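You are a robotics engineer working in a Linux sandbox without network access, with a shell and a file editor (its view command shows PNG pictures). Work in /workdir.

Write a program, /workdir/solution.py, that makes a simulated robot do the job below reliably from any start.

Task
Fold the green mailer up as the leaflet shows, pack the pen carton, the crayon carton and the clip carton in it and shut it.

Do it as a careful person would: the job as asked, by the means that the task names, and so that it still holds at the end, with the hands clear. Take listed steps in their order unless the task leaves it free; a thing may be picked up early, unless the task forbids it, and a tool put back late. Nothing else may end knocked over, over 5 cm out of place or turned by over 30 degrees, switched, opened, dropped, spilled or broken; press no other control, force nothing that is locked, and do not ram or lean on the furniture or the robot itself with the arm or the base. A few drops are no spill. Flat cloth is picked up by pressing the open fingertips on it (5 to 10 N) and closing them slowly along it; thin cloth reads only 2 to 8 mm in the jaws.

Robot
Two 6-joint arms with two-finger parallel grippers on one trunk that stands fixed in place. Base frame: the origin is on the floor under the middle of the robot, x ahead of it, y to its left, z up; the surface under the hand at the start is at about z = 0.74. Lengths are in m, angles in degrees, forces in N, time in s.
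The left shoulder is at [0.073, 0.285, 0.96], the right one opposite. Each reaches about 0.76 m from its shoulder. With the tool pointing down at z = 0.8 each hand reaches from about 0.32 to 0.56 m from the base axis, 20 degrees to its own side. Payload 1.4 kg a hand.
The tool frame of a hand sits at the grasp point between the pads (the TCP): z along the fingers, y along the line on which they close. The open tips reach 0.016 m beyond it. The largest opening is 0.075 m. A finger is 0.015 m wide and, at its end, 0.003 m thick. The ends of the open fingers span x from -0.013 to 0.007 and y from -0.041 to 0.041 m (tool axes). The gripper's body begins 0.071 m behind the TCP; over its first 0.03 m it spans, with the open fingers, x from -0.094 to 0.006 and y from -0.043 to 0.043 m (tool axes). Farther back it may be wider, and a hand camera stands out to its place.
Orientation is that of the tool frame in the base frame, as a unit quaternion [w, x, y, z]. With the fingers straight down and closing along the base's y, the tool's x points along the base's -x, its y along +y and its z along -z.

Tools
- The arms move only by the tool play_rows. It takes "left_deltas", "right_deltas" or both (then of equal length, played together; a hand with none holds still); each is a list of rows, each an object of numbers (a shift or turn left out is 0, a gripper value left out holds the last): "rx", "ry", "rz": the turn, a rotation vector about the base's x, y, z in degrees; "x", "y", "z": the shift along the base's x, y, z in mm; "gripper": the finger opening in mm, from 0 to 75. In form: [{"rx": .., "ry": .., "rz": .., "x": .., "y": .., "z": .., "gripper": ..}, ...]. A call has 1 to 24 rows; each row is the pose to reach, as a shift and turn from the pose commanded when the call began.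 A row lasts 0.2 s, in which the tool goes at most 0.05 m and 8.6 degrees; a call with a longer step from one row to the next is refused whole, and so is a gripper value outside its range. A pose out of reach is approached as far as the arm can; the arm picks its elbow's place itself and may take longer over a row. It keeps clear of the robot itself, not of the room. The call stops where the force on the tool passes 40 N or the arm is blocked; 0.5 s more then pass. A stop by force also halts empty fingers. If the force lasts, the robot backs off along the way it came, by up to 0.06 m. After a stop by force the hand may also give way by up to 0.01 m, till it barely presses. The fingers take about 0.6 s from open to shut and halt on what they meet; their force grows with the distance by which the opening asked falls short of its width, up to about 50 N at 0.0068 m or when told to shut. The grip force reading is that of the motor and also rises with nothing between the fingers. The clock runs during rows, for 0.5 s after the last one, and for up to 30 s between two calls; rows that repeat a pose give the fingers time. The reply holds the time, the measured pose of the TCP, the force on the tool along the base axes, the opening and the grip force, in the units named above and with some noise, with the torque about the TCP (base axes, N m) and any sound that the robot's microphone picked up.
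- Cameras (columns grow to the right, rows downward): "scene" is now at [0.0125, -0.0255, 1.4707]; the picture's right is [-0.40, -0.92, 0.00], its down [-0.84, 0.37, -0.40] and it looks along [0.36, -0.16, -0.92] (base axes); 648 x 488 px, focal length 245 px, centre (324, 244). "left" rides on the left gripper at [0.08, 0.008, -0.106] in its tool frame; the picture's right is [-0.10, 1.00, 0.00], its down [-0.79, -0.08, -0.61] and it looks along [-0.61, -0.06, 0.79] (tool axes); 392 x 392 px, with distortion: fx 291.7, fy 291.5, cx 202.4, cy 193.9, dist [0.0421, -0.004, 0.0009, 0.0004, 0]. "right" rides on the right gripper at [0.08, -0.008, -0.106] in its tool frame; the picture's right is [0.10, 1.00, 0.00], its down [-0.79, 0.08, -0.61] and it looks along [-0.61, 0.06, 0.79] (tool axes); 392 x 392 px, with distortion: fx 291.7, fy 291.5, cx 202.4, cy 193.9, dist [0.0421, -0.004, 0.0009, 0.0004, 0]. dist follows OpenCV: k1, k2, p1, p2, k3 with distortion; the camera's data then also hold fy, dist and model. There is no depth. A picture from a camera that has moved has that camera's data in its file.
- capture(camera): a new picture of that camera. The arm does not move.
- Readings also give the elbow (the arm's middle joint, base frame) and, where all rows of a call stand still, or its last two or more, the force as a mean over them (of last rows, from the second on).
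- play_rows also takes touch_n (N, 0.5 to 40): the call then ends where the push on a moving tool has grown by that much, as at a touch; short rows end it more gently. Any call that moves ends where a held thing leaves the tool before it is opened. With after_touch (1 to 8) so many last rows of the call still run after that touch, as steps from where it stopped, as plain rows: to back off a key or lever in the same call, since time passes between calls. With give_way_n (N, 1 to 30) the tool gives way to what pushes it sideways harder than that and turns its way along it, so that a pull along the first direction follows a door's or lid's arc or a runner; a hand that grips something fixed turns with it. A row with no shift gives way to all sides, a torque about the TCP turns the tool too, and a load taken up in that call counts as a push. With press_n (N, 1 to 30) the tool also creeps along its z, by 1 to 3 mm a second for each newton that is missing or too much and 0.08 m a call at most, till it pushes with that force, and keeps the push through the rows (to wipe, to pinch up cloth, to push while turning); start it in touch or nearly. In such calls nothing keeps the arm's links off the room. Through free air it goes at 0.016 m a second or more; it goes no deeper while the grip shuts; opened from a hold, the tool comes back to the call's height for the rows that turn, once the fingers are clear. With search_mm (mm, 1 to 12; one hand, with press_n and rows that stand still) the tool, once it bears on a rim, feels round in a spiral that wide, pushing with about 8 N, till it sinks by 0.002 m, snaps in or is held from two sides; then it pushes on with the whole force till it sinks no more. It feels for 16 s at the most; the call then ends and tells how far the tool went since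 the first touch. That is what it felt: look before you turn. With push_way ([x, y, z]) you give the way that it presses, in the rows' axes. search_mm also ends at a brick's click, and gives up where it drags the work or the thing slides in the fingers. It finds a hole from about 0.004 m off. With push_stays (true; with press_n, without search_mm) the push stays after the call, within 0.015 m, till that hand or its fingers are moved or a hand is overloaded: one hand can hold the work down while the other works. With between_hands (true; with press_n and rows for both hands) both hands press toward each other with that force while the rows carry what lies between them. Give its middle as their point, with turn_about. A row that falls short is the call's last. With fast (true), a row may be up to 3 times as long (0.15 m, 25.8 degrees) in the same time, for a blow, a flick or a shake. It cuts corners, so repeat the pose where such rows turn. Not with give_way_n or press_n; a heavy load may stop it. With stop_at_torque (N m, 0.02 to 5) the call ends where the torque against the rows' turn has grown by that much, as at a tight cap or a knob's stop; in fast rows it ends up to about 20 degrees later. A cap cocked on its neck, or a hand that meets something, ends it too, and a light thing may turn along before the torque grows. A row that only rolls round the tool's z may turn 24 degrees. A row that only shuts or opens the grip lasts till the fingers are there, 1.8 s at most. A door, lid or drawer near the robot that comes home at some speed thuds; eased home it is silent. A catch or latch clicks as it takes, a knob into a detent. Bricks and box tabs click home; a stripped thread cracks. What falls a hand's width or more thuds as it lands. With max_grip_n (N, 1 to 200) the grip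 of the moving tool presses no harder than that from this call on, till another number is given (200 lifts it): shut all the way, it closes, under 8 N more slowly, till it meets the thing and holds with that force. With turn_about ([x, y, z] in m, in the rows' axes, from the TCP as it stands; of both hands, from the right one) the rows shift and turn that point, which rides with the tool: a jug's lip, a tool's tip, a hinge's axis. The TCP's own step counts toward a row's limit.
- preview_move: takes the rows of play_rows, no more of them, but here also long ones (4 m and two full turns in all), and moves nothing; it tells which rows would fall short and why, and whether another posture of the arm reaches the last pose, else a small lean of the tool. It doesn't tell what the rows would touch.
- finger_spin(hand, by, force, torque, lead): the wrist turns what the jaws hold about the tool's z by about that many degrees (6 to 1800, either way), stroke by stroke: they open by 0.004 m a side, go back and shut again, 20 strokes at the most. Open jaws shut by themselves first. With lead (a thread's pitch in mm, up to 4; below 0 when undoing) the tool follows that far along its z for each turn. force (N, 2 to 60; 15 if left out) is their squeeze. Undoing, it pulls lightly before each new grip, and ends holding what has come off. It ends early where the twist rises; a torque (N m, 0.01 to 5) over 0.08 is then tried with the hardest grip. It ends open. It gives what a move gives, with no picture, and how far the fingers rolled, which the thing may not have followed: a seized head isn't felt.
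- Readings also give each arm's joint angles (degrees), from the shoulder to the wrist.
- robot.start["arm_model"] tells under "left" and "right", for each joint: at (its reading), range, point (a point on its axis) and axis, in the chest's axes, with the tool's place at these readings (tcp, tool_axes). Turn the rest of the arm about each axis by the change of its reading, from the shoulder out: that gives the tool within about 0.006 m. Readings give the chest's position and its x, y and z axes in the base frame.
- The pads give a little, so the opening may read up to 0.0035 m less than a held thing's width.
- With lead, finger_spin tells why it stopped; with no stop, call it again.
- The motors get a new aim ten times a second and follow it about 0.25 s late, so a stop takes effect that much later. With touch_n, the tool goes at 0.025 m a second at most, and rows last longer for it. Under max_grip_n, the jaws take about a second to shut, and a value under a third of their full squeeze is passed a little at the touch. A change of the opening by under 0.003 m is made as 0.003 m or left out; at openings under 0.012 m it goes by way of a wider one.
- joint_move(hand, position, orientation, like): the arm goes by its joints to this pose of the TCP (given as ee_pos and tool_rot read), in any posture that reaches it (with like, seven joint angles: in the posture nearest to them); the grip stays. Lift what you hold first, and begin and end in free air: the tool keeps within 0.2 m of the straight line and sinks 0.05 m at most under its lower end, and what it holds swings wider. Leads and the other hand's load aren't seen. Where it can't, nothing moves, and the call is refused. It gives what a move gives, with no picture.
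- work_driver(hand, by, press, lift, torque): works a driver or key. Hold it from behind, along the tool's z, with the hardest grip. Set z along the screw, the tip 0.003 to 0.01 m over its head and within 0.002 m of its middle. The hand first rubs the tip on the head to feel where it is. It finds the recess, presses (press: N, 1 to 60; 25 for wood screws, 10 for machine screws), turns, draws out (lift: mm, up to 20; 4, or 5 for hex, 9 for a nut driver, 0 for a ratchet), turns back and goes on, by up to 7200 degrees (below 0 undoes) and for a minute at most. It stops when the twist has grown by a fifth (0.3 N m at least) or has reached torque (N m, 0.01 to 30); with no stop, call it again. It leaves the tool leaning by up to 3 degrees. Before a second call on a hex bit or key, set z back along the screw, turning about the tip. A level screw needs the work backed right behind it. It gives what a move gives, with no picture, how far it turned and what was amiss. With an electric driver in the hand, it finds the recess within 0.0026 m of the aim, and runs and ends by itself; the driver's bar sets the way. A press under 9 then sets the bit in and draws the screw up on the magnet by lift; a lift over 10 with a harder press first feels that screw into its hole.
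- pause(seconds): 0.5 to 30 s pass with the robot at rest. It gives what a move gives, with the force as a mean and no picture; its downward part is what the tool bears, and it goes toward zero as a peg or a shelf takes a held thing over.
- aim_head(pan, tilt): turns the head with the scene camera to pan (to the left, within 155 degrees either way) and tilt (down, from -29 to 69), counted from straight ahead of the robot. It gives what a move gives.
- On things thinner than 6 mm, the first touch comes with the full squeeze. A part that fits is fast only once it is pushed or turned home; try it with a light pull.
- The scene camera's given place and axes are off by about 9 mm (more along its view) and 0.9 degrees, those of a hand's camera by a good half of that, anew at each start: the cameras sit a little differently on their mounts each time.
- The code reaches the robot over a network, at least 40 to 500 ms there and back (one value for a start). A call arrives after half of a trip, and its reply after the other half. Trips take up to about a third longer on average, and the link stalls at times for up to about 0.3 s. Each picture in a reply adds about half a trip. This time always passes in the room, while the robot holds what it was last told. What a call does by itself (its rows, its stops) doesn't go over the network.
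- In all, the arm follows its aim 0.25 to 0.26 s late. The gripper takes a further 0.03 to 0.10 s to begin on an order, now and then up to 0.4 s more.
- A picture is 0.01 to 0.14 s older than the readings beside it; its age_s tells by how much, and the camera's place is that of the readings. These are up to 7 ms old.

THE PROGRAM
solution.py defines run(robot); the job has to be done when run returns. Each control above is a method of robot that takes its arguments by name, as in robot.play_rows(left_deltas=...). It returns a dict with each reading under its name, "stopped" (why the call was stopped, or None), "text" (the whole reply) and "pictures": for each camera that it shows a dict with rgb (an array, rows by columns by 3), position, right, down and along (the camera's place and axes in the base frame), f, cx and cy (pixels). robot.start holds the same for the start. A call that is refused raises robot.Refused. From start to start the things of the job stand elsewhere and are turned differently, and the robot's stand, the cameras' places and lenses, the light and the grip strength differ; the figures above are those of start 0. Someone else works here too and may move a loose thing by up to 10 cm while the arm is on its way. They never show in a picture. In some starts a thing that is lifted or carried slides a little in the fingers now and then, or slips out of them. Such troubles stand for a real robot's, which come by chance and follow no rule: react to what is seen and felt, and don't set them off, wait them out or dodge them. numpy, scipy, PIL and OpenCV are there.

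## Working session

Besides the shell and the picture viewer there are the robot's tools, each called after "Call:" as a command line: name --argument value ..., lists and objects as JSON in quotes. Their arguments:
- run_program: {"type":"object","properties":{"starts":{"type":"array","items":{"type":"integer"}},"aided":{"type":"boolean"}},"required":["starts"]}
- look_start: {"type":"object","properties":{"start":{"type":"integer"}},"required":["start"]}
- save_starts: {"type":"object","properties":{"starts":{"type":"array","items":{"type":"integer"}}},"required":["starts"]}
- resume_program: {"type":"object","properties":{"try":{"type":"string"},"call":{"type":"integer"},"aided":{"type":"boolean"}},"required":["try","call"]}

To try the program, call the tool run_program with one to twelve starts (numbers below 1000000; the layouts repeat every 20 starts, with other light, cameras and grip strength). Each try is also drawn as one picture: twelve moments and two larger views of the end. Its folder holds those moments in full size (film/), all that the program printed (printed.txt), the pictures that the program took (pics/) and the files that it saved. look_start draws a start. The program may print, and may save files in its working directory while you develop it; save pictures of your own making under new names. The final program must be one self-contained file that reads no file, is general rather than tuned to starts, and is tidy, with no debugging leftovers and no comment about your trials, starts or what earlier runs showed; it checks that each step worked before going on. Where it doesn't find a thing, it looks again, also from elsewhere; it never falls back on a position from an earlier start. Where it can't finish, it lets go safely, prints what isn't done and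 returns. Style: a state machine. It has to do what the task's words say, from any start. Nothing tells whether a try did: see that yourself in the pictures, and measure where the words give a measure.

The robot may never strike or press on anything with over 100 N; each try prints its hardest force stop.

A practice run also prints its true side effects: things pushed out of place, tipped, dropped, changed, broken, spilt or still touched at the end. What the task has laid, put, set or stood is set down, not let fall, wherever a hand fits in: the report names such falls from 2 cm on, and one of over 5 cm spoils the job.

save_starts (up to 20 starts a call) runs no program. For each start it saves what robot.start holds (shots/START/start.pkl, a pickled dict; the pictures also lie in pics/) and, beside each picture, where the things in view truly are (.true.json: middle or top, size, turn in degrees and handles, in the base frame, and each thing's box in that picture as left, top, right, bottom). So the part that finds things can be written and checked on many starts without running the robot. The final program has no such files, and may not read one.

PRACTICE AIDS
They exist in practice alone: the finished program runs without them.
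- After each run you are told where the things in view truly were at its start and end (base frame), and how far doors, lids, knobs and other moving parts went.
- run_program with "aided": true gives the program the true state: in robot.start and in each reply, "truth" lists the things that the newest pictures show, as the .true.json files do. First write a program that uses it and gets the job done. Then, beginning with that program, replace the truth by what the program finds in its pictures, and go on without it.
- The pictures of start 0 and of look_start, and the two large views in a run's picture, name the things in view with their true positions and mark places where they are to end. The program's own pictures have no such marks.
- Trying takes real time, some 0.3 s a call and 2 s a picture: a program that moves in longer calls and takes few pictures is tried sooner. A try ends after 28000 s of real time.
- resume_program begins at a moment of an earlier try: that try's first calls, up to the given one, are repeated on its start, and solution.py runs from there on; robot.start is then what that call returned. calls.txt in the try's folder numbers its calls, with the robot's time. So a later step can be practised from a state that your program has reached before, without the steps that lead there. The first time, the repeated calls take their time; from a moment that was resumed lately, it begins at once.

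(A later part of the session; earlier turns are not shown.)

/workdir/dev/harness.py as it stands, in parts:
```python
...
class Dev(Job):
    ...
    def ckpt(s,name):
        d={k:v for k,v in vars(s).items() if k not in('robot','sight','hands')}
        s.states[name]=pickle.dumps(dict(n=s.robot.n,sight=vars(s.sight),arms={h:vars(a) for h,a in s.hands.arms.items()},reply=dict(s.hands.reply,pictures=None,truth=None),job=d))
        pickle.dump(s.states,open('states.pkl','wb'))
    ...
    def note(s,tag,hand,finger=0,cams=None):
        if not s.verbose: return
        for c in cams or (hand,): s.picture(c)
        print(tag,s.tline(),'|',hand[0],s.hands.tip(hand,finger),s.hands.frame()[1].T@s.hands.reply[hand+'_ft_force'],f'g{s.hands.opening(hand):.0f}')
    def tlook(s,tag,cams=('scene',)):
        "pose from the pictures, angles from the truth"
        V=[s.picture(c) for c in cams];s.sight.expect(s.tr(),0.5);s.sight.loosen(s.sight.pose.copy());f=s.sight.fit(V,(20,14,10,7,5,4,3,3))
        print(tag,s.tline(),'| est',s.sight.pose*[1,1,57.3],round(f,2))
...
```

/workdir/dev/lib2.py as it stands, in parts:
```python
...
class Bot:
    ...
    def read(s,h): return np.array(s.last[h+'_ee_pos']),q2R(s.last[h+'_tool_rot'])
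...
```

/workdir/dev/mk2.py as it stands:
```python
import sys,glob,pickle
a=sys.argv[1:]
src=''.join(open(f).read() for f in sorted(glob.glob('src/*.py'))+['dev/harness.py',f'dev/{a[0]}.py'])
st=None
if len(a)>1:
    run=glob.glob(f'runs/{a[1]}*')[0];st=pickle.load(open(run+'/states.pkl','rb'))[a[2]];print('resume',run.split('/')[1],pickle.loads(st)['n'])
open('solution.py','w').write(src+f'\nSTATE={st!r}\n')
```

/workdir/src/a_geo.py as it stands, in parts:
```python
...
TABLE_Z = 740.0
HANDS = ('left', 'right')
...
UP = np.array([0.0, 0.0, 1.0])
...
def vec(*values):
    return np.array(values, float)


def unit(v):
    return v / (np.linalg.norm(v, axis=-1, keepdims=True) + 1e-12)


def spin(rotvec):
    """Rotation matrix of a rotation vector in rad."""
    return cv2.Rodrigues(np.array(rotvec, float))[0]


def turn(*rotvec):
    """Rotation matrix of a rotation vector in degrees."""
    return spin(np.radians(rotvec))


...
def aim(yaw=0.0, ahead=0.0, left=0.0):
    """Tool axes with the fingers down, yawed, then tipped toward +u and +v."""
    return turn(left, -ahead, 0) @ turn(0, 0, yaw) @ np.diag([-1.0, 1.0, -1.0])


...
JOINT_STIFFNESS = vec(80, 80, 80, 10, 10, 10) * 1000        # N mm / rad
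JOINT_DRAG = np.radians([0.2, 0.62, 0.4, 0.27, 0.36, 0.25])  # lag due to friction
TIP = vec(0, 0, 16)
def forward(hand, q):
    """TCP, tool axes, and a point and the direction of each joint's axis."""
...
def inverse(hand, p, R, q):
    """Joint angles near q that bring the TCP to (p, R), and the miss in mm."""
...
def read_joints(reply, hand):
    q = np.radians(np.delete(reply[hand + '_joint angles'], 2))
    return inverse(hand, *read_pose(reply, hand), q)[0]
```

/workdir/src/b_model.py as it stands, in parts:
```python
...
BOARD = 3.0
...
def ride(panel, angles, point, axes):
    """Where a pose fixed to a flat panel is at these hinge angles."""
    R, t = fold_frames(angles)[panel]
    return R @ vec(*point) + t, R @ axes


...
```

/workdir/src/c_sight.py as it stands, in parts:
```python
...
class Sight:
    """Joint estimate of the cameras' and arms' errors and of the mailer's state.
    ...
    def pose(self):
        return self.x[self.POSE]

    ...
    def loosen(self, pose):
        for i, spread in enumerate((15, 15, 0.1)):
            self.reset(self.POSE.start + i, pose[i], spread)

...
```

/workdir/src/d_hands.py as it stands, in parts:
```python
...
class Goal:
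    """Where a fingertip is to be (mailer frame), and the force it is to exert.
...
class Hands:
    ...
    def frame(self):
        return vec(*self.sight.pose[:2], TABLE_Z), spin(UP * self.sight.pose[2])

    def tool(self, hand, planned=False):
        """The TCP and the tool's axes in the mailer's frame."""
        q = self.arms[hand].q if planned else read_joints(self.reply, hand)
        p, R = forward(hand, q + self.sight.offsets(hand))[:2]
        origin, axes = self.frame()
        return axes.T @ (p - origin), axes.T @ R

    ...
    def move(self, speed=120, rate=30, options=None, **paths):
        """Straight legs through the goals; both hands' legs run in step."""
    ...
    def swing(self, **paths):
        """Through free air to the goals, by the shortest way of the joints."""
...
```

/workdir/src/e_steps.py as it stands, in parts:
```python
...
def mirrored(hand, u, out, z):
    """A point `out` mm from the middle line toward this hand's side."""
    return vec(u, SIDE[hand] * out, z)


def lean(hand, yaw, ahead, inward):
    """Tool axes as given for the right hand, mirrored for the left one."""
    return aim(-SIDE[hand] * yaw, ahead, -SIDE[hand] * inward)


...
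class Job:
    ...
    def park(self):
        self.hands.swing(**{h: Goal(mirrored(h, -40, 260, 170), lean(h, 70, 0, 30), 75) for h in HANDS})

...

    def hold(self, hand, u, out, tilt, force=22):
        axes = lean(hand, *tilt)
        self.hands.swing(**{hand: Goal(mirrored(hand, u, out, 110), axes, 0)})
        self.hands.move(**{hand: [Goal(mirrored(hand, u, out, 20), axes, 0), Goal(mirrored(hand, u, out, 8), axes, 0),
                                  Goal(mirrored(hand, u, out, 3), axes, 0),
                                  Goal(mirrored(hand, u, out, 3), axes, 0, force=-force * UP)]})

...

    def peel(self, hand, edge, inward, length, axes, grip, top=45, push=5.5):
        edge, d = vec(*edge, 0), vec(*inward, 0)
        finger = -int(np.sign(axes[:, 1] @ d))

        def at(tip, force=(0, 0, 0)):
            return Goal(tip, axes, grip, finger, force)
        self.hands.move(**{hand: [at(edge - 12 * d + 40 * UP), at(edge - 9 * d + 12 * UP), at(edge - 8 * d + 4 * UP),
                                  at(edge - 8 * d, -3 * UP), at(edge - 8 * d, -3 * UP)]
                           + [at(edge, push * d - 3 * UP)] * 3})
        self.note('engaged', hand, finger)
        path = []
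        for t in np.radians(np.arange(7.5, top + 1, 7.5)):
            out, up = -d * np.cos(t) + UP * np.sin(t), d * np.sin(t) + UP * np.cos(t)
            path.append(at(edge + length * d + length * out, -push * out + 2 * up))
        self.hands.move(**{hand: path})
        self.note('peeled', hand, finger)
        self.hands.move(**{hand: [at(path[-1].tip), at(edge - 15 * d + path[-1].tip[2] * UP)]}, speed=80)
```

View /workdir/v/a.png

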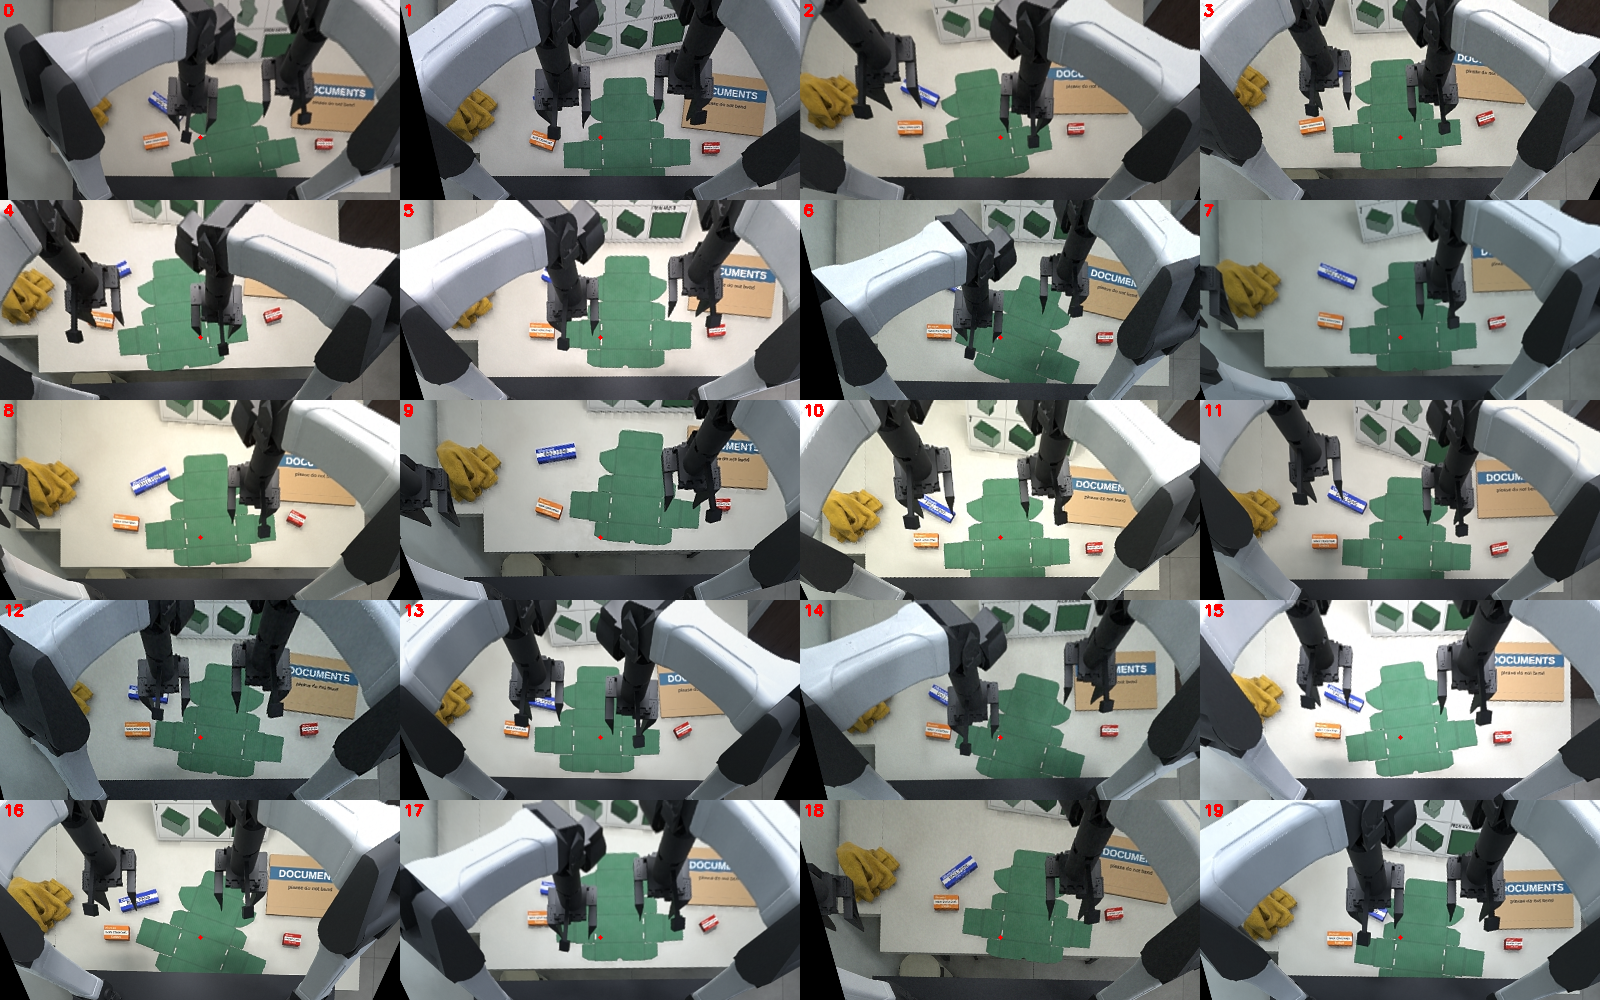

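```bash
cd /workdir && python3 - <<'E'
s=open('src/e_steps.py').read()
a=s.index('    def hold(self')
s=s[:a]+'''    def hold(self, hand, u, out, tilt, force=22, brace=(0, 0)):
        axes, spot = lean(hand, *tilt), mirrored(hand, u, out, BOARD)
        self.hands.swing(**{hand: Goal(spot + 110 * UP, axes, 0)})
        self.hands.move(**{hand: [Goal(spot + 17 * UP, axes, 0), Goal(spot + 5 * UP, axes, 0), Goal(spot, axes, 0),
                                  Goal(spot, axes, 0, force=(*brace, -force))]})

    def lift(self, *hands, height=110):
        paths = {}
        for hand in hands:
            p, R = self.hands.tool(hand, planned=True)
            tip, grip = p + R @ TIP, self.hands.arms[hand].grip
            paths[hand] = [Goal(tip, R, grip), Goal(tip + 8 * UP, R, grip), Goal((*tip[:2], height), R, grip)]
        self.hands.move(**paths)

    def drag(self, pose, press=4.0, friction=0.4):
        origin, axes = self.hands.frame()
        shift, yaw = axes.T @ (vec(*pose[:2], TABLE_Z) - origin), pose[2] - self.sight.pose[2]
        above, paths = {}, {}
        for hand in HANDS:
            spot, R = mirrored(hand, 20, 90, BOARD), lean(hand, 0, 0, 15)
            end = spin(UP * yaw) @ spot + shift
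            force = press * (friction * unit(end - spot) - UP)
            above[hand] = Goal(spot + 80 * UP, R, 0)
            paths[hand] = [Goal(spot + 10 * UP, R, 0), Goal(spot, R, 0), Goal(spot, R, 0, force=force),
                           Goal(end, spin(UP * yaw) @ R, 0, force=force)]
        self.hands.swing(**above)
        self.hands.move(**paths, speed=80)
        self.lift(*HANDS)
        self.sight.loosen(pose)

'''+s[s.index('    def peel'):]
open('src/e_steps.py','w').write(s)
E
cat > dev/x2.py <<'E'
def job(j):
    H=j.hands
    j.drag((330,-35,0));j.park();j.tlook('drag')
    j.drag((330,-35,0));j.park();j.tlook('drag');j.ckpt('drag')
    j.hold('left',188,40,(80,25,20),brace=(0,-2.5))
    ax=lean('right',0,10,10)
    H.swing(right=Goal((190,-165,80),ax,60,-1))
    j.tlook('held',('scene','right'));print(H.tip('left'),H.reply['left_ft_force'])
    j.peel('right',(194,-154.5),(0,1),62,ax,60)
    j.tlook('set',('scene','right'));j.ckpt('wing')
E
python3 dev/mk2.py x2 020 cal
```

```text
resume 020_start8 27
```

Call:
resume_program --try "020_start8" --call 27 --aided true

```text
start 8: the program ran to its end; ended at 77 s after 22 calls; force stops 0; side effects: pen mailer lid is still touched; picture: runs/021_start8/film.png
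truly, at the start (base frame, m): green mailer middle [0.373, -0.047, 0.741], turned -86.0 degrees; pen carton middle [0.566, 0.187, 0.748], turned -64.0 degrees; green mailer inside top [0.377, -0.047, 0.743], turned -86.0 degrees; crayon carton middle [0.404, 0.281, 0.748], turned -97.0 degrees; clip carton middle [0.422, -0.38, 0.749], turned -116.0 degrees; green mailer right front ear middle [0.291, -0.179, 0.741], turned to -0.0 degrees (shut 90.0, open 0.0); green mailer front wall middle [0.28, -0.054, 0.741], turned to 0.0 degrees (shut 90.0, open 0.0); green mailer right outer wall middle [0.383, -0.187, 0.741], turned to -0.0 degrees (shut 90.0, open 0.0); green mailer right wall top middle [0.386, -0.226, 0.741], turned to 0.0 degrees (shut 90.0, open 0.0); green mailer right inner wall middle [0.389, -0.265, 0.741], turned to 0.0 degrees (shut 90.0, open 0.0); green mailer right back ear middle [0.473, -0.165, 0.741], turned to 0.0 degrees (shut 90.0, open 0.0); green mailer back wall middle [0.466, -0.04, 0.741], turned to -0.0 degrees (shut 90.0, open 0.0); green mailer left front ear middle [0.272, 0.071, 0.741], turned to -0.0 degrees (shut 90.0, open 0.0); green mailer left outer wall middle [0.363, 0.093, 0.741], turned to -0.0 degrees (shut 90.0, open 0.0); green mailer right lid wing middle [0.565, -0.152, 0.741], turned to 0.0 degrees (shut 90.0, open 0.0); green mailer left back ear middle [0.455, 0.085, 0.741], turned to 0.0 degrees (shut 90.0, open 0.0)
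truly, at the end (base frame, m): green mailer middle [0.345, -0.033, 0.742], turned -91.0 degrees; pen carton middle [0.566, 0.187, 0.748], turned -64.0 degrees; green mailer inside top [0.349, -0.033, 0.743], turned -91.0 degrees; crayon carton middle [0.404, 0.281, 0.748], turned -97.0 degrees; clip carton middle [0.422, -0.38, 0.749], turned -116.0 degrees; green mailer lid middle [0.529, -0.036, 0.741], turned to 0.0 degrees (shut 90.0, open 0.0); green mailer right lid wing middle [0.527, -0.154, 0.748], turned to 13.9 degrees (shut 90.0, open 0.0); green mailer left lid wing middle [0.53, 0.083, 0.742], turned to 0.1 degrees (shut 90.0, open 0.0); green mailer tuck flap middle [0.617, -0.037, 0.741], turned to 0.0 degrees (shut 90.0, open 0.0); green mailer back wall middle [0.438, -0.035, 0.741], turned to -0.0 degrees (shut 90.0, open 0.0); green mailer right back ear middle [0.435, -0.16, 0.742], turned to 0.0 degrees (shut 90.0, open 0.0); green mailer left back ear middle [0.438, 0.091, 0.742], turned to 0.0 degrees (shut 90.0, open 0.0); green mailer right outer wall middle [0.343, -0.173, 0.742], turned to -0.0 degrees (shut 90.0, open 0.0); green mailer right wall top middle [0.342, -0.213, 0.742], turned to 0.0 degrees (shut 90.0, open 0.0); green mailer left outer wall middle [0.347, 0.107, 0.742], turned to 0.0 degrees (shut 90.0, open 0.0); green mailer right inner wall middle [0.342, -0.252, 0.742], turned to 0.0 degrees (shut 90.0, open 0.0)
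truly, parts that move: green mailer right front ear turns from 90 (shut) to 0 (open) degrees: -0 at the start, -0 to -0 on the way, 0 at the end; green mailer front wall turns from 90 (shut) to 0 (open) degrees: 0 at the start, 0 to 0.1 on the way, 0.1 at the end; green mailer right outer wall turns from 90 (shut) to 0 (open) degrees: -0 at the start, -0 to -0 on the way, -0 at the end; green mailer right wall top turns from 90 (shut) to 0 (open) degrees: 0 at the start, 0 to 0 on the way, 0 at the end; green mailer right inner wall turns from 90 (shut) to 0 (open) degrees: 0 at the start, 0 to 0 on the way, 0 at the end; green mailer right back ear turns from 90 (shut) to 0 (open) degrees: 0 at the start, 0 to 0 on the way, 0 at the end; green mailer back wall turns from 90 (shut) to 0 (open) degrees: -0 at the start, -0 to -0 on the way, -0 at the end; green mailer left front ear turns from 90 (shut) to 0 (open) degrees: -0 at the start, -0 to -0 on the way, 0 at the end
drag  @348,-44,1 | est [340.1 -35.8   2.8] 0.82
drag  @344,-43,0 | est [336.  -35.5   2. ] 0.82
held  @344,-43,0 | est [336.9 -35.2   2.2] 0.8
[186.9  38.7   3. ] [0.9, -0.1, 7.2]
engaged  @344,-42,0 | r [ 192.4 -149.7    2.6] [-2.3 -5.6  4.2] g60
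peeled rlw=38 @345,-33,-1 | r [ 190.7 -131.2   43.2] [ 5.  -3.7  1.7] g60
set rlw=14 @345,-33,-1 | est [337.8 -24.8   1.1] 0.74
```

```bash
cd /workdir && cat > dev/x3.py <<'E'
def job(j):
    H=j.hands;h='right';W='right lid wing'
    fan=10
    flat=turn(0,0,-fan)@aim(0,0,90)
    def on(back,pitch,w,grip,d=22,finger=-1,z=0):
        p,R=ride(W,{'back wall':back,'lid':pitch-back,W:w},(190,-92-d,z),flat)
        return Goal(p,R,grip,finger)
    R=on(0,0,35,0).axes
    H.move(right=[Goal((190,-180,45),R,36,-1),Goal((190,-175,12),R,36,-1),Goal((190,-170,0),R,36,-1,(0,0,-1.5))])
    j.note('down',h,-1)
    H.move(right=[Goal((190,-125,0),R,36,-1,(0,1.5,-1.5)),on(0,0,40,36)],speed=70)
    j.note('under',h,-1)
    H.move(right=[on(0,0,45,20),on(0,0,45,3),on(0,0,45,0,finger=0,z=1.5),on(0,0,45,0,finger=0,z=1.5)],speed=70)
    j.note('gripped',h,0,('right','scene'))
    j.lift('left');j.hold('left',-35,15,(80,15,20))
    j.tlook('held');j.ckpt('grip')
    for b,p in [(15,15),(30,25),(60,25),(90,25),(125,25),(160,25)]:
        H.move(right=[on(b,p,45,0,finger=0,z=1.5)],speed=80)
        j.note(f'z{b}',h,0,('scene',))
E
python3 dev/mk2.py x3 021 wing
```

```text
resume 021_start8 49
```

Call:
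resume_program --try "021_start8" --call 49 --aided true

```text
start 8: the program ran to its end; ended at 106 s after 23 calls; force stops 0; side effects: pen mailer is still touched; pen mailer right dust is still touched; picture: runs/022_start8/film.png
truly, at the start (base frame, m): green mailer middle [0.373, -0.047, 0.741], turned -86.0 degrees; pen carton middle [0.566, 0.187, 0.748], turned -64.0 degrees; green mailer inside top [0.377, -0.047, 0.743], turned -86.0 degrees; crayon carton middle [0.404, 0.281, 0.748], turned -97.0 degrees; clip carton middle [0.422, -0.38, 0.749], turned -116.0 degrees; green mailer right front ear middle [0.291, -0.179, 0.741], turned to -0.0 degrees (shut 90.0, open 0.0); green mailer front wall middle [0.28, -0.054, 0.741], turned to 0.0 degrees (shut 90.0, open 0.0); green mailer right outer wall middle [0.383, -0.187, 0.741], turned to -0.0 degrees (shut 90.0, open 0.0); green mailer right wall top middle [0.386, -0.226, 0.741], turned to 0.0 degrees (shut 90.0, open 0.0); green mailer right inner wall middle [0.389, -0.265, 0.741], turned to 0.0 degrees (shut 90.0, open 0.0); green mailer right back ear middle [0.473, -0.165, 0.741], turned to 0.0 degrees (shut 90.0, open 0.0); green mailer back wall middle [0.466, -0.04, 0.741], turned to -0.0 degrees (shut 90.0, open 0.0); green mailer left front ear middle [0.272, 0.071, 0.741], turned to -0.0 degrees (shut 90.0, open 0.0); green mailer left outer wall middle [0.363, 0.093, 0.741], turned to -0.0 degrees (shut 90.0, open 0.0); green mailer right lid wing middle [0.565, -0.152, 0.741], turned to 0.0 degrees (shut 90.0, open 0.0); green mailer left back ear middle [0.455, 0.085, 0.741], turned to 0.0 degrees (shut 90.0, open 0.0)
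truly, at the end (base frame, m): green mailer middle [0.327, -0.042, 0.741], turned -100.0 degrees; pen carton middle [0.566, 0.187, 0.748], turned -64.0 degrees; green mailer inside top [0.331, -0.043, 0.743], turned -100.0 degrees; clip carton middle [0.422, -0.38, 0.749], turned -116.0 degrees; green mailer right lid wing middle [0.443, -0.175, 0.842], turned to 47.0 degrees (shut 90.0, open 0.0); green mailer front wall middle [0.235, -0.026, 0.742], turned to 1.2 degrees (shut 90.0, open 0.0); green mailer right back ear middle [0.386, -0.18, 0.765], turned to 0.1 degrees (shut 90.0, open 0.0); green mailer left front ear middle [0.258, 0.097, 0.742], turned to 0.2 degrees (shut 90.0, open 0.0); green mailer lid middle [0.476, -0.068, 0.828], turned to 0.1 degrees (shut 90.0, open 0.0); green mailer back wall middle [0.409, -0.056, 0.766], turned to 42.3 degrees (shut 90.0, open 0.0); green mailer left outer wall middle [0.351, 0.096, 0.742], turned to 0.6 degrees (shut 90.0, open 0.0); green mailer tuck flap middle [0.539, -0.079, 0.887], turned to 0.1 degrees (shut 90.0, open 0.0); green mailer left back ear middle [0.43, 0.067, 0.765], turned to 0.1 degrees (shut 90.0, open 0.0); green mailer left wall top middle [0.358, 0.135, 0.742], turned to -0.0 degrees (shut 90.0, open 0.0); green mailer right front ear middle [0.215, -0.149, 0.742], turned to 0.0 degrees (shut 90.0, open 0.0); green mailer right outer wall middle [0.303, -0.18, 0.742], turned to 0.2 degrees (shut 90.0, open 0.0)
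truly, parts that move: green mailer right front ear turns from 90 (shut) to 0 (open) degrees: -0 at the start, -0 to -0 on the way, 0 at the end; green mailer front wall turns from 90 (shut) to 0 (open) degrees: 0 at the start, 0 to 14.2 on the way, 1.2 at the end; green mailer right outer wall turns from 90 (shut) to 0 (open) degrees: -0 at the start, -0 to 0.7 on the way, 0.2 at the end; green mailer right wall top turns from 90 (shut) to 0 (open) degrees: 0 at the start, 0 to 0 on the way, 0 at the end; green mailer right inner wall turns from 90 (shut) to 0 (open) degrees: 0 at the start, 0 to 0 on the way, -0 at the end; green mailer right back ear turns from 90 (shut) to 0 (open) degrees: 0 at the start, 0 to 0.1 on the way, 0.1 at the end; green mailer back wall turns from 90 (shut) to 0 (open) degrees: -0 at the start, -0 to 42.3 on the way, 42.3 at the end; green mailer left front ear turns from 90 (shut) to 0 (open) degrees: -0 at the start, -0 to 0.2 on the way, 0.2 at the end
down rlw=14 @345,-33,-1 | r [ 187.5 -174.     2.8] [-4.4 -0.1  4.1] g36
under rlw=28 @345,-33,-1 | r [ 187.9 -113.7    5.7] [ 1.5 -1.  -2. ] g36
gripped rlw=44 @345,-35,-1 | r [ 189.2 -107.3   16. ] [-1.   0.8  0.6] g2
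held rlw=44 @346,-35,-1 | est [338.3 -26.2   1.2] 0.78
z15 bw=10 lid=4 rlw=45 @345,-35,-1 | r [ 180.  -108.2   43.7] [ 1.4  0.5 -3.3] g2
z30 bw=15 fw=4 lid=5 rlw=46 @344,-36,-2 tilt4 | r [ 169.4 -108.5   71.1] [ 4.3  0.  -3.3] g2
z60 bw=17 fw=12 low=2 lid=-2 rlw=47 @341,-38,-3 tilt12 | r [ 154.9 -113.2  100. ] [ 5.7  1.4 -5.4] g2
z90 bw=25 fw=14 low=2 lid=-8 rlw=48 @337,-41,-5 tilt14 | r [ 135.5 -119.7  117.7] [ 6.3 -0.8 -5.1] g2
z125 bw=35 fw=10 low=2 lid=-8 rlw=48 @332,-43,-8 tilt10 | r [ 114.1 -127.9  119.3] [ 7.5 -2.9 -1.8] g2
z160 bw=42 rlw=47 @327,-42,-10 | r [ 101.8 -131.6   97.3] [ 6.8 -3.8  3.6] g2
```

```bash
cd /workdir && python3 dev/show.py 022 0,1,2,3,4,5,8,11 450; ls runs/022_start8/film
```

```text
runs/022_start8 8
00_35s.png
01_48s.png
02_54s.png
03_66s.png
04_80s.png
05_85s.png
06_91s.png
07_94s.png
08_98s.png
09_102s.png
10_104s.png
11_106s.png
```

View /workdir/v/a.png

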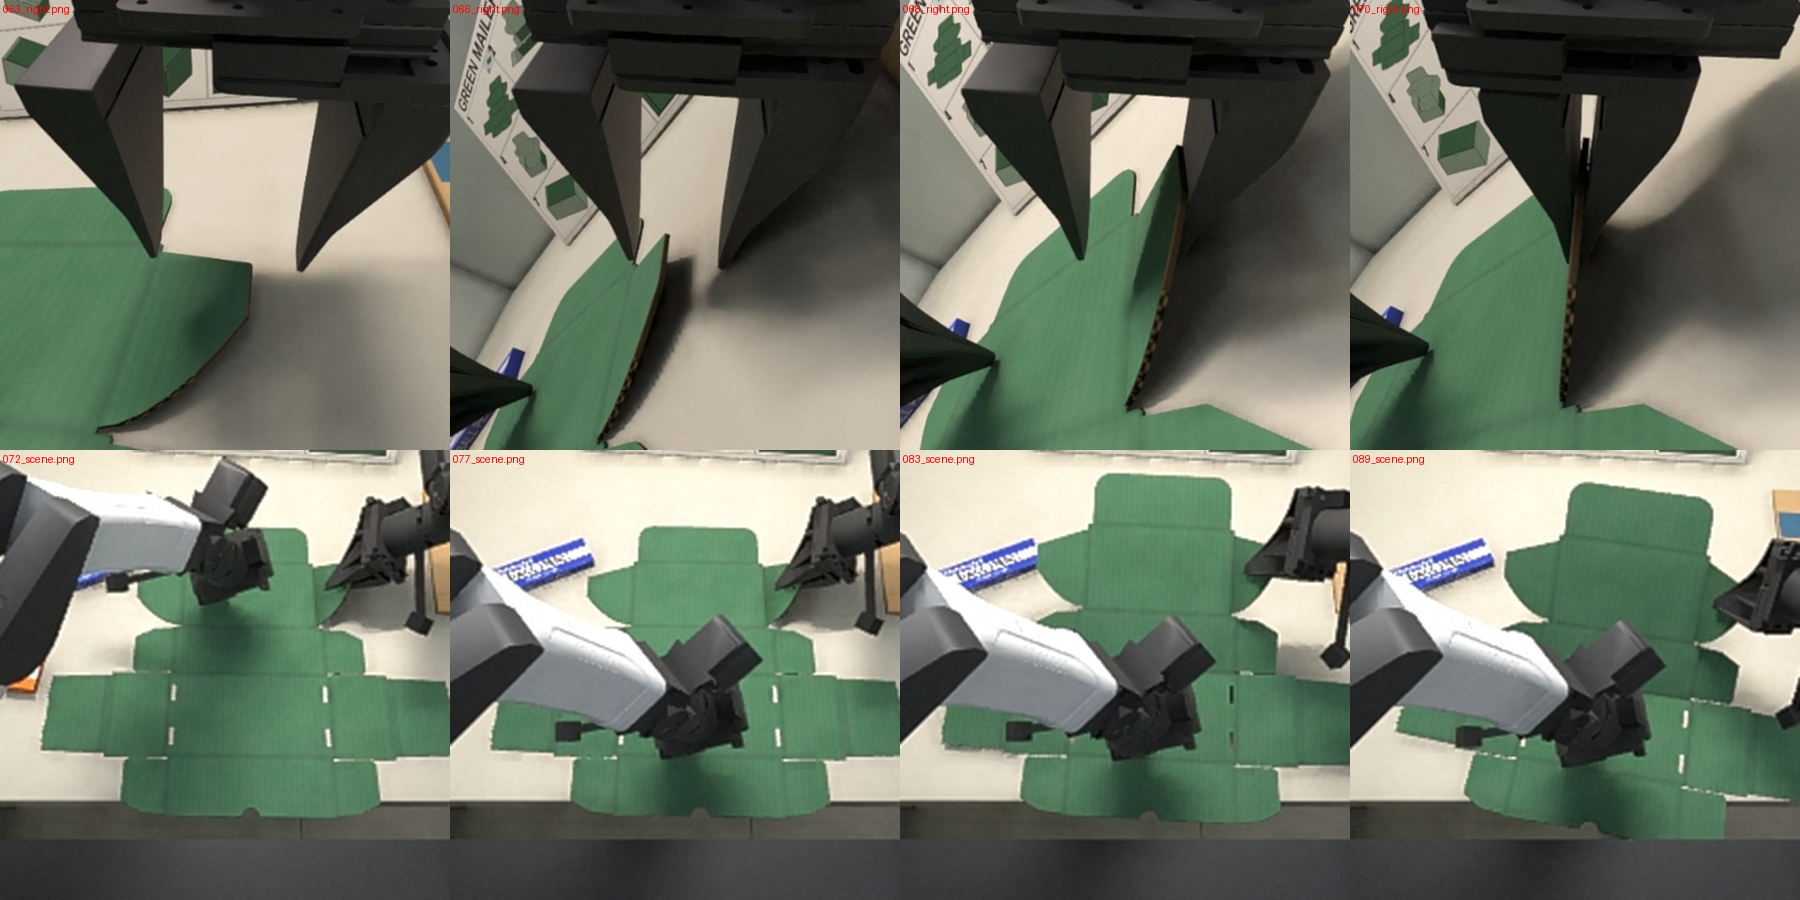

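```bash
cd /workdir && cat > dev/base.py <<'E'
import glob,pickle
exec(''.join(open(f).read() for f in sorted(glob.glob('/workdir/src/*.py'))))
np.set_printoptions(precision=1,suppress=True,linewidth=170)
def ik(hand,tip,R,pose=(350,-30),q=None):
    q,m=inverse(hand,vec(*pose,740)+tip-R@TIP,R,np.radians([20,35,85,60,90,0]) if q is None else q)
    P=forward(hand,q)[2]
    return q,f'q={np.degrees(q).round()} miss={m:.0f} J4at={P[3].round()} J5at={P[4].round()}'
def frame(z,x):
    z=unit(vec(*z));x=vec(*x);x=unit(x-z*(x@z));return np.c_[x,np.cross(z,x),z]
E
python3 - <<'E'
exec(open('dev/base.py').read())
W='right lid wing'
for fan in (0,10):
  for w in (30,45):
    print('fan',fan,'w',w);q=None
    for b in (0,30,60,80,90,100,110):
        p,R=ride(W,{'back wall':b,W:w},(190,-114,1.5),turn(0,0,-fan)@aim(0,0,90))
        q,s=ik('right',p,R,q=q);print(b,p,s)
print('push')
q=None
for b,t in [(40,(-.25,.9,-.3)),(60,(-.3,.85,-.4)),(90,(-.35,.75,-.55)),(120,(-.35,.6,-.7)),(160,(-.35,.55,-.75))]:
    B=np.radians(b);n=vec(-np.sin(B),0,np.cos(B));p=vec(56.5+60*np.cos(B),-65,60*np.sin(B))
    R=frame(t,n if b<100 else (-1,0,0));q,s=ik('right',p,R,q=q);print(b,p,round(R[:,2]@n,2),s)
E
```

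```text
fan 0 w 30
0 [ 190.  -111.1   12.5] q=[ 0. 83. 37. 59. 30.  0.] miss=0 J4at=[ 584. -299.  918.] J5at=[ 584. -299.  844.]
30 [ 166.6 -111.1   77.8] q=[ 0. 47. 95.  8. 30.  0.] miss=0 J4at=[ 472. -299.  983.] J5at=[ 509. -299.  919.]
60 [ 113.7 -111.1  122.6] q=[  0.  28. 132. -40.  30.   0.] miss=0 J4at=[ 343. -299.  983.] J5at=[ 407. -299.  946.]
80 [  68.8 -111.1  134.9] q=[  0.  28. 152. -80.  30.   0.] miss=0 J4at=[ 264. -299.  947.] J5at=[ 337. -299.  934.]
90 [  45.5 -111.1  135. ] q=[  0.  35. 160. -88.  30.  -0.] miss=78 J4at=[ 224. -299.  924.] J5at=[ 295. -299.  901.]
100 [  22.5 -111.1  131.1] q=[ -0.  42. 174. -88.  30.  -1.] miss=212 J4at=[ 161. -300.  923.] J5at=[ 219. -300.  877.]
110 [   0.5 -111.1  123.2] q=[ -1.  58. 175. -88.  28.  -0.] miss=315 J4at=[ 145. -302.  905.] J5at=[ 187. -302.  845.]
fan 0 w 45
0 [ 190.  -107.6   17.1] q=[ 4. 76. 42. 58. 45.  5.] miss=0 J4at=[ 579. -267.  960.] J5at=[ 584. -267.  886.]
30 [ 164.3 -107.6   81.7] q=[  4.  39. 101.   6.  47.   5.] miss=0 J4at=[ 447. -270. 1017.] J5at=[ 488. -267.  955.]
60 [ 109.8 -107.6  124.9] q=[  6.  19. 141. -42.  50.   4.] miss=0 J4at=[ 305. -274. 1001.] J5at=[ 370. -267.  967.]
80 [  64.4 -107.6  135.7] q=[  8.  24. 161. -86.  53.   2.] miss=0 J4at=[ 223. -277.  953.] J5at=[ 295. -267.  941.]
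90 [  40.9 -107.6  135. ] q=[  9.  34. 173. -88.  54.  -0.] miss=146 J4at=[ 168. -282.  934.] J5at=[ 232. -272.  899.]
100 [  18.  -107.6  130.3] q=[ 10.  51. 175. -88.  55.  -2.] miss=273 J4at=[ 149. -284.  912.] J5at=[ 197. -275.  857.]
110 [  -3.8 -107.6  121.6] q=[ -2.  97. 175. -88.  39.  -3.] miss=514 J4at=[  94. -301.  876.] J5at=[  89. -301.  803.]
fan 10 w 30
0 [ 190.  -111.1   12.5] q=[-0. 67. 73. 22. 31. 16.] miss=0 J4at=[ 528. -303.  916.] J5at=[ 552. -303.  846.]
30 [ 166.6 -111.1   77.8] q=[ -0.  44. 110. -23.  31.  16.] miss=0 J4at=[ 424. -303.  953.] J5at=[ 480. -303.  905.]
60 [ 113.7 -111.1  122.6] q=[ -1.  36. 139. -75.  31.  17.] miss=0 J4at=[ 316. -303.  933.] J5at=[ 388. -303.  920.]
80 [  68.8 -111.1  134.9] q=[ -1.  43. 156. -88.  31.  17.] miss=133 J4at=[ 237. -302.  902.] J5at=[ 306. -303.  875.]
90 [  45.5 -111.1  135. ] q=[ -1.  47. 171. -88.  30.  17.] miss=255 J4at=[ 172. -302.  910.] J5at=[ 229. -303.  863.]
100 [  22.5 -111.1  131.1] q=[ -2.  57. 175. -88.  29.  18.] miss=352 J4at=[ 145. -303.  906.] J5at=[ 189. -305.  846.]
110 [   0.5 -111.1  123.2] q=[ -3.  77. 175. -88.  30.  24.] miss=487 J4at=[ 123. -303.  887.] J5at=[ 143. -304.  816.]
fan 10 w 45
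0 [ 190.  -107.6   17.1] q=[ 3. 62. 72. 29. 47. 15.] miss=0 J4at=[ 530. -271.  960.] J5at=[ 552. -270.  889.]
30 [ 164.3 -107.6   81.7] q=[  4.  35. 115. -17.  49.  14.] miss=0 J4at=[ 404. -274.  993.] J5at=[ 458. -270.  942.]
60 [ 109.8 -107.6  124.9] q=[  6.  26. 148. -69.  52.  12.] miss=0 J4at=[ 280. -277.  960.] J5at=[ 351. -270.  941.]
80 [  64.4 -107.6  135.7] q=[  8.  38. 168. -88.  53.   9.] miss=157 J4at=[ 187. -283.  922.] J5at=[ 252. -275.  888.]
90 [  40.9 -107.6  135. ] q=[  8.  49. 175. -88.  53.   7.] miss=280 J4at=[ 151. -287.  915.] J5at=[ 202. -280.  862.]
100 [  18.  -107.6  130.3] q=[  8.  74. 175. -88.  53.   6.] miss=437 J4at=[ 125. -290.  889.] J5at=[ 149. -287.  818.]
110 [  -3.8 -107.6  121.6] q=[-44.  95. 175. -88.   2. -69.] miss=244 J4at=[  88. -327.  877.] J5at=[  86. -325.  803.]
push
40 [102.5 -65.   38.6] -0.07 q=[ 4. 86. 45. 80. 21. 19.] miss=0 J4at=[ 566. -262.  865.] J5at=[ 528. -265.  802.]
60 [ 86.5 -65.   52. ] 0.06 q=[ 6. 78. 51. 78. 27.  5.] miss=0 J4at=[ 563. -246.  908.] J5at=[ 529. -250.  843.]
90 [ 56.5 -65.   60. ] 0.35 q=[ 10.  65.  65.  71.  36. -11.] miss=0 J4at=[ 538. -215.  961.] J5at=[ 512. -220.  892.]
120 [ 26.5 -65.   52. ] 0.66 q=[14. 56. 79. 61. 47. -0.] miss=0 J4at=[ 502. -191.  981.] J5at=[ 482. -196.  910.]
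160 [  0.1 -65.   20.5] 0.83 q=[16. 54. 89. 51. 51.  4.] miss=0 J4at=[ 473. -182.  958.] J5at=[ 456. -187.  886.]
```

```bash
cd /workdir && python3 - <<'E'
s=open('dev/harness.py').read()
s=s.replace("s.hands.frame()[1].T@s.hands.reply[hand+'_ft_force'],f'g","'F',s.felt(hand),f'g")
s=s.replace("    def tlook(","""    def felt(s,hand):
        H=s.hands;q=read_joints(H.reply,hand);qc=inverse(hand,*H.arms[hand].cmd,q)[0];p,R,P,A=forward(hand,q)
        w=1/(JOINT_DRAG*JOINT_STIFFNESS);J=np.cross(A,p+R@TIP-P)
        return H.frame()[1].T@np.linalg.lstsq(J*w[:,None],(qc-q)*JOINT_STIFFNESS*w,rcond=None)[0]
    def tlook(""")
s+='''
def frame(z,x):
    z=unit(vec(*z));x=vec(*x);x=unit(x-z*(x@z));return np.c_[x,np.cross(z,x),z]
'''
open('dev/harness.py','w').write(s)
E
cat > dev/x3.py <<'E'
def job(j):
    H=j.hands;h='right';W='right lid wing'
    flat=aim(0,0,90)
    def on(back,w,grip,d=22,finger=-1,z=0):
        p,R=ride(W,{'back wall':back,W:w},(190,-92-d,z),flat)
        return Goal(p,R,grip,finger)
    R=on(0,35,0).axes
    H.move(right=[Goal((190,-180,45),R,36,-1),Goal((190,-175,12),R,36,-1),Goal((190,-170,0),R,36,-1,(0,0,-1.5)),Goal((190,-125,0),R,36,-1,(0,1.5,-1.5)),on(0,35,36)])
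    H.move(right=[on(0,35,20),on(0,35,3),on(0,35,0,finger=0,z=1.5),on(0,35,0,finger=0,z=1.5)],speed=70)
    j.note('gripped',h,0)
    j.lift('left');j.hold('left',15,-20,(80,15,20))
    j.tlook('held');print(j.felt('left'))
    for b in (20,40,60,80):
        g=on(b,30,0,finger=0,z=1.5);H.move(right=[g],speed=80)
        j.note(f'z{b} {g.tip}',h,0,('scene',))
    H.move(right=[on(70,30,0,finger=0,z=1.5),on(55,30,0,finger=0,z=1.5),on(45,30,0,finger=0,z=1.5),on(45,30,40,finger=0,z=1.5),on(45,30,40,finger=0,z=1.5),on(45,30,40,d=85,finger=0)])
    j.tlook('let go',('scene','right'));j.ckpt('lifted')
    j.lift('left');j.hold('left',-32,-40,(80,5,20))
    j.tlook('held');print(j.felt('left'));j.ckpt('held')
    def push(b,t,f,v=-70,s=62):
        B=np.radians(b);n=vec(-np.sin(B),0,np.cos(B));p=vec(56.5+s*np.cos(B),v,s*np.sin(B))
        return Goal(p-7*n,frame(t,np.cross(UP,t)),0,0,f*n)
    t0=(-.3,.87,-.35)
    a=push(25,t0,0);b=push(25,t0,0,v=-185);b.tip=a.tip-115*unit(vec(*t0))
    H.swing(right=b);H.move(right=a);j.note('behind',h,0,('scene','right'))
    for b,t,f in [(45,t0,1),(65,(-.33,.85,-.4),2),(90,(-.35,.75,-.55),3),(115,(-.35,.65,-.65),4),(135,(-.35,.6,-.7),5),(160,(-.35,.55,-.75),6)]:
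        g=push(b,t,f);H.move(right=g,speed=80);j.note(f'p{b} {g.tip}',h,0,('scene',))
E
python3 dev/mk2.py x3 021 wing
```

```text
resume 021_start8 49
```

Call:
resume_program --try "021_start8" --call 49 --aided true

```text
start 8: the program ran to its end; ended at 112 s after 22 calls; force stops 2, the hardest at 40 N; side effects: pen mailer is still touched; picture: runs/023_start8/film.png
truly, at the start (base frame, m): green mailer middle [0.373, -0.047, 0.741], turned -86.0 degrees; pen carton middle [0.566, 0.187, 0.748], turned -64.0 degrees; green mailer inside top [0.377, -0.047, 0.743], turned -86.0 degrees; crayon carton middle [0.404, 0.281, 0.748], turned -97.0 degrees; clip carton middle [0.422, -0.38, 0.749], turned -116.0 degrees; green mailer right front ear middle [0.291, -0.179, 0.741], turned to -0.0 degrees (shut 90.0, open 0.0); green mailer front wall middle [0.28, -0.054, 0.741], turned to 0.0 degrees (shut 90.0, open 0.0); green mailer right outer wall middle [0.383, -0.187, 0.741], turned to -0.0 degrees (shut 90.0, open 0.0); green mailer right wall top middle [0.386, -0.226, 0.741], turned to 0.0 degrees (shut 90.0, open 0.0); green mailer right inner wall middle [0.389, -0.265, 0.741], turned to 0.0 degrees (shut 90.0, open 0.0); green mailer right back ear middle [0.473, -0.165, 0.741], turned to 0.0 degrees (shut 90.0, open 0.0); green mailer back wall middle [0.466, -0.04, 0.741], turned to -0.0 degrees (shut 90.0, open 0.0); green mailer left front ear middle [0.272, 0.071, 0.741], turned to -0.0 degrees (shut 90.0, open 0.0); green mailer left outer wall middle [0.363, 0.093, 0.741], turned to -0.0 degrees (shut 90.0, open 0.0); green mailer right lid wing middle [0.565, -0.152, 0.741], turned to 0.0 degrees (shut 90.0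, open 0.0); green mailer left back ear middle [0.455, 0.085, 0.741], turned to 0.0 degrees (shut 90.0, open 0.0)
truly, at the end (base frame, m): green mailer middle [0.326, -0.011, 0.751], turned -94.0 degrees; pen carton middle [0.566, 0.187, 0.748], turned -64.0 degrees; green mailer inside top [0.33, -0.011, 0.751], turned -94.0 degrees; clip carton middle [0.422, -0.38, 0.749], turned -116.0 degrees; green mailer front wall middle [0.235, -0.005, 0.766], turned to 1.1 degrees (shut 90.0, open 0.0); green mailer back wall middle [0.418, -0.017, 0.746], turned to 16.2 degrees (shut 90.0, open 0.0); green mailer right outer wall middle [0.318, -0.151, 0.751], turned to 0.4 degrees (shut 90.0, open 0.0); green mailer right front ear middle [0.228, -0.13, 0.766], turned to 0.0 degrees (shut 90.0, open 0.0); green mailer right lid wing middle [0.498, -0.14, 0.77], turned to 15.8 degrees (shut 90.0, open 0.0); green mailer right back ear middle [0.409, -0.141, 0.746], turned to 0.1 degrees (shut 90.0, open 0.0); green mailer right wall top middle [0.315, -0.19, 0.751], turned to 0.1 degrees (shut 90.0, open 0.0); green mailer left outer wall middle [0.335, 0.129, 0.751], turned to 0.3 degrees (shut 90.0, open 0.0); green mailer left front ear middle [0.244, 0.12, 0.766], turned to 1.3 degrees (shut 90.0, open 0.0); green mailer right inner wall middle [0.313, -0.23, 0.751], turned to 0.1 degrees (shut 90.0, open 0.0); green mailer lid middle [0.508, -0.022, 0.763], turned to 5.7 degrees (shut 90.0, open 0.0); green mailer left wall top middle [0.337, 0.169, 0.751], turned to 0.1 degrees (shut 90.0, open 0.0)
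truly, parts that move: green mailer right front ear turns from 90 (shut) to 0 (open) degrees: -0 at the start, -0 to -0 on the way, 0 at the end; green mailer front wall turns from 90 (shut) to 0 (open) degrees: 0 at the start, 0 to 4.2 on the way, 1.1 at the end; green mailer right outer wall turns from 90 (shut) to 0 (open) degrees: -0 at the start, -0.2 to 0.4 on the way, 0.4 at the end; green mailer right wall top turns from 90 (shut) to 0 (open) degrees: 0 at the start, 0 to 0.1 on the way, 0.1 at the end; green mailer right inner wall turns from 90 (shut) to 0 (open) degrees: 0 at the start, 0 to 0.1 on the way, 0.1 at the end; green mailer right back ear turns from 90 (shut) to 0 (open) degrees: 0 at the start, 0 to 0.1 on the way, 0.1 at the end; green mailer back wall turns from 90 (shut) to 0 (open) degrees: -0 at the start, -0 to 49.6 on the way, 16.2 at the end; green mailer left front ear turns from 90 (shut) to 0 (open) degrees: -0 at the start, -0 to 1.3 on the way, 1.3 at the end
  !! 50 {'stopped in row 14 (right hand)': 'the force on the tool passed its limit at 40 N (the readings are from after the stop); the commanded pose is now the measured one'}
  !! 51 {'stopped in row 3 (right hand)': 'the force on the tool passed its limit at 40 N (the readings are from after the stop); the commanded pose is now the measured one'}
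gripped rlw=14 @346,-33,-1 | r [ 190.2 -140.2   15.4] F [0. 0. 0.] g28
held rlw=14 @346,-33,-1 | est [338.4 -24.8   1. ] 0.72
[  1.1  -4.5 -14.1]
z20 [ 178.2 -111.1   57.5] bw=6 lid=9 rlw=30 @337,-14,0 tilt1 | r [ 172.7 -111.5   54.5] F [ 1.7  1.5 -0.4] g2
z40 [ 151.7 -111.1   95.7] bw=16 fw=4 lid=16 rlw=31 @335,-12,0 tilt5 | r [ 147.9 -110.9   93.3] F [ 1.1  1.3 -0.7] g2
z60 [ 113.7 -111.1  122.6] bw=35 fw=4 lid=16 rlw=31 @334,-13,0 tilt5 | r [ 113.2 -112.2  121.8] F [1.6 1.8 0.3] g2
z80 [  68.8 -111.1  134.9] bw=50 fw=3 lid=23 rlw=30 @328,-11,-1 tilt4 | r [  69.3 -113.1  133.1] F [1.6 2.3 0.4] g2
let go bw=18 lid=6 rlw=16 @328,-13,-3 tilt15 | est [327.7 -13.8   0.2] 0.13
held bw=16 lid=6 rlw=16 @326,-11,-4 tilt9 | est [319.7  -3.5  -1.7] 0.26
[ -0.1  -5.7 -17.9]
TROUBLE the right hand cannot reach [ 151. -172.   61.]: [ -3.  84.  31.  88.  29. -43.]
```

View /workdir/runs/023_start8/film.png

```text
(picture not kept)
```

```bash
cd /workdir && python3 - <<'E'
exec(open('dev/base.py').read())
S=pickle.load(open('runs/023_start8/shots.pkl','rb'))
for s in S:
    for h in HANDS:
        q=s['joints'][h];p,R,P,A=forward(h,q+s['x'][Sight.JOINTS[h]])
        print(s['n'],h[0],np.degrees(q),'tip',p+R@TIP,'elbow',P[2],end=' | ')
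    print()
E
python3 dev/show.py 023 0,1,2,5,6,8 600
```

```text
52 l [ 35.8  51.2  86.5   5.5  89.4 -40.4] tip [527.9  16.4 747.2] elbow [ 247.2  170.4 1123. ] | 52 r [-3.6 77.5 45.5 59.1 33.9 -2.3] tip [ 530.6 -161.5  755.4] elbow [ 337.  -305.3 1020.2] | 
56 l [ 52.8  37.6 106.4   7.5  92.2 -25.2] tip [360.  -27.6 753.7] elbow [ 173.9  155.9 1167.1] | 56 r [-3.6 77.7 45.2 59.4 33.9 -2.5] tip [ 530.3 -161.7  755.1] elbow [ 337.2 -305.4 1019.4] | 
58 l [ 52.8  37.6 106.4   7.5  92.2 -25.2] tip [360.  -27.7 753.6] elbow [ 174.   155.8 1167. ] | 58 r [-1.4 56.5 81.7 24.4 28.  -0.2] tip [ 512.9 -133.4  794.5] elbow [ 298.5 -295.8 1108.1] | 
60 l [ 52.8  37.6 106.4   7.5  92.2 -25.2] tip [360.  -27.7 753.6] elbow [ 174.   155.8 1167. ] | 60 r [ -1.4  39.1 109.6  -6.9  28.    0.5] tip [ 488.1 -133.2  833.3] elbow [ 244.1 -296.6 1166.8] | 
62 l [ 52.8  37.7 106.3   7.6  91.9 -25.2] tip [359.6 -28.  753.4] elbow [ 174.2  155.8 1166.9] | 62 r [ -1.4  27.5 133.  -38.7  28.8   0.8] tip [ 453.5 -135.1  861.8] elbow [ 199.1 -297.5 1195.6] | 
64 l [ 52.8  37.7 106.3   7.6  91.9 -25.2] tip [359.5 -28.1 753.4] elbow [ 174.1  155.7 1166.9] | 64 r [ -1.5  28.5 152.7 -79.3  29.    0.7] tip [ 409.6 -136.7  873.1] elbow [ 203.1 -297.6 1193.5] | 
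66 l [ 52.8  37.8 106.2   7.8  92.  -25.2] tip [359.6 -28.  753.4] elbow [ 174.3  155.5 1166.7] | 66 r [ -9.6  29.6 115.2   4.2  23.2 -15.3] tip [ 463.5 -188.4  865.7] elbow [ 206.5 -318.3 1191.1] | 
67 l [ 52.8  37.8 106.2   7.8  92.  -25.2] tip [359.6 -28.  753.4] elbow [ 174.3  155.5 1166.7] | 67 r [ -9.6  29.6 115.2   4.2  23.2 -15.3] tip [ 463.5 -188.4  865.7] elbow [ 206.5 -318.3 1191.1] | 
71 l [ 56.2  36.2 106.1  15.   85.7 -20.8] tip [305.7 -36.9 755.5] elbow [ 162.2  153.7 1171.2] | 71 r [ -9.6  29.5 115.2   4.3  23.2 -15.4] tip [ 463.8 -189.   866.6] elbow [ 205.9 -318.4 1191.4] | 
runs/023_start8 6
```

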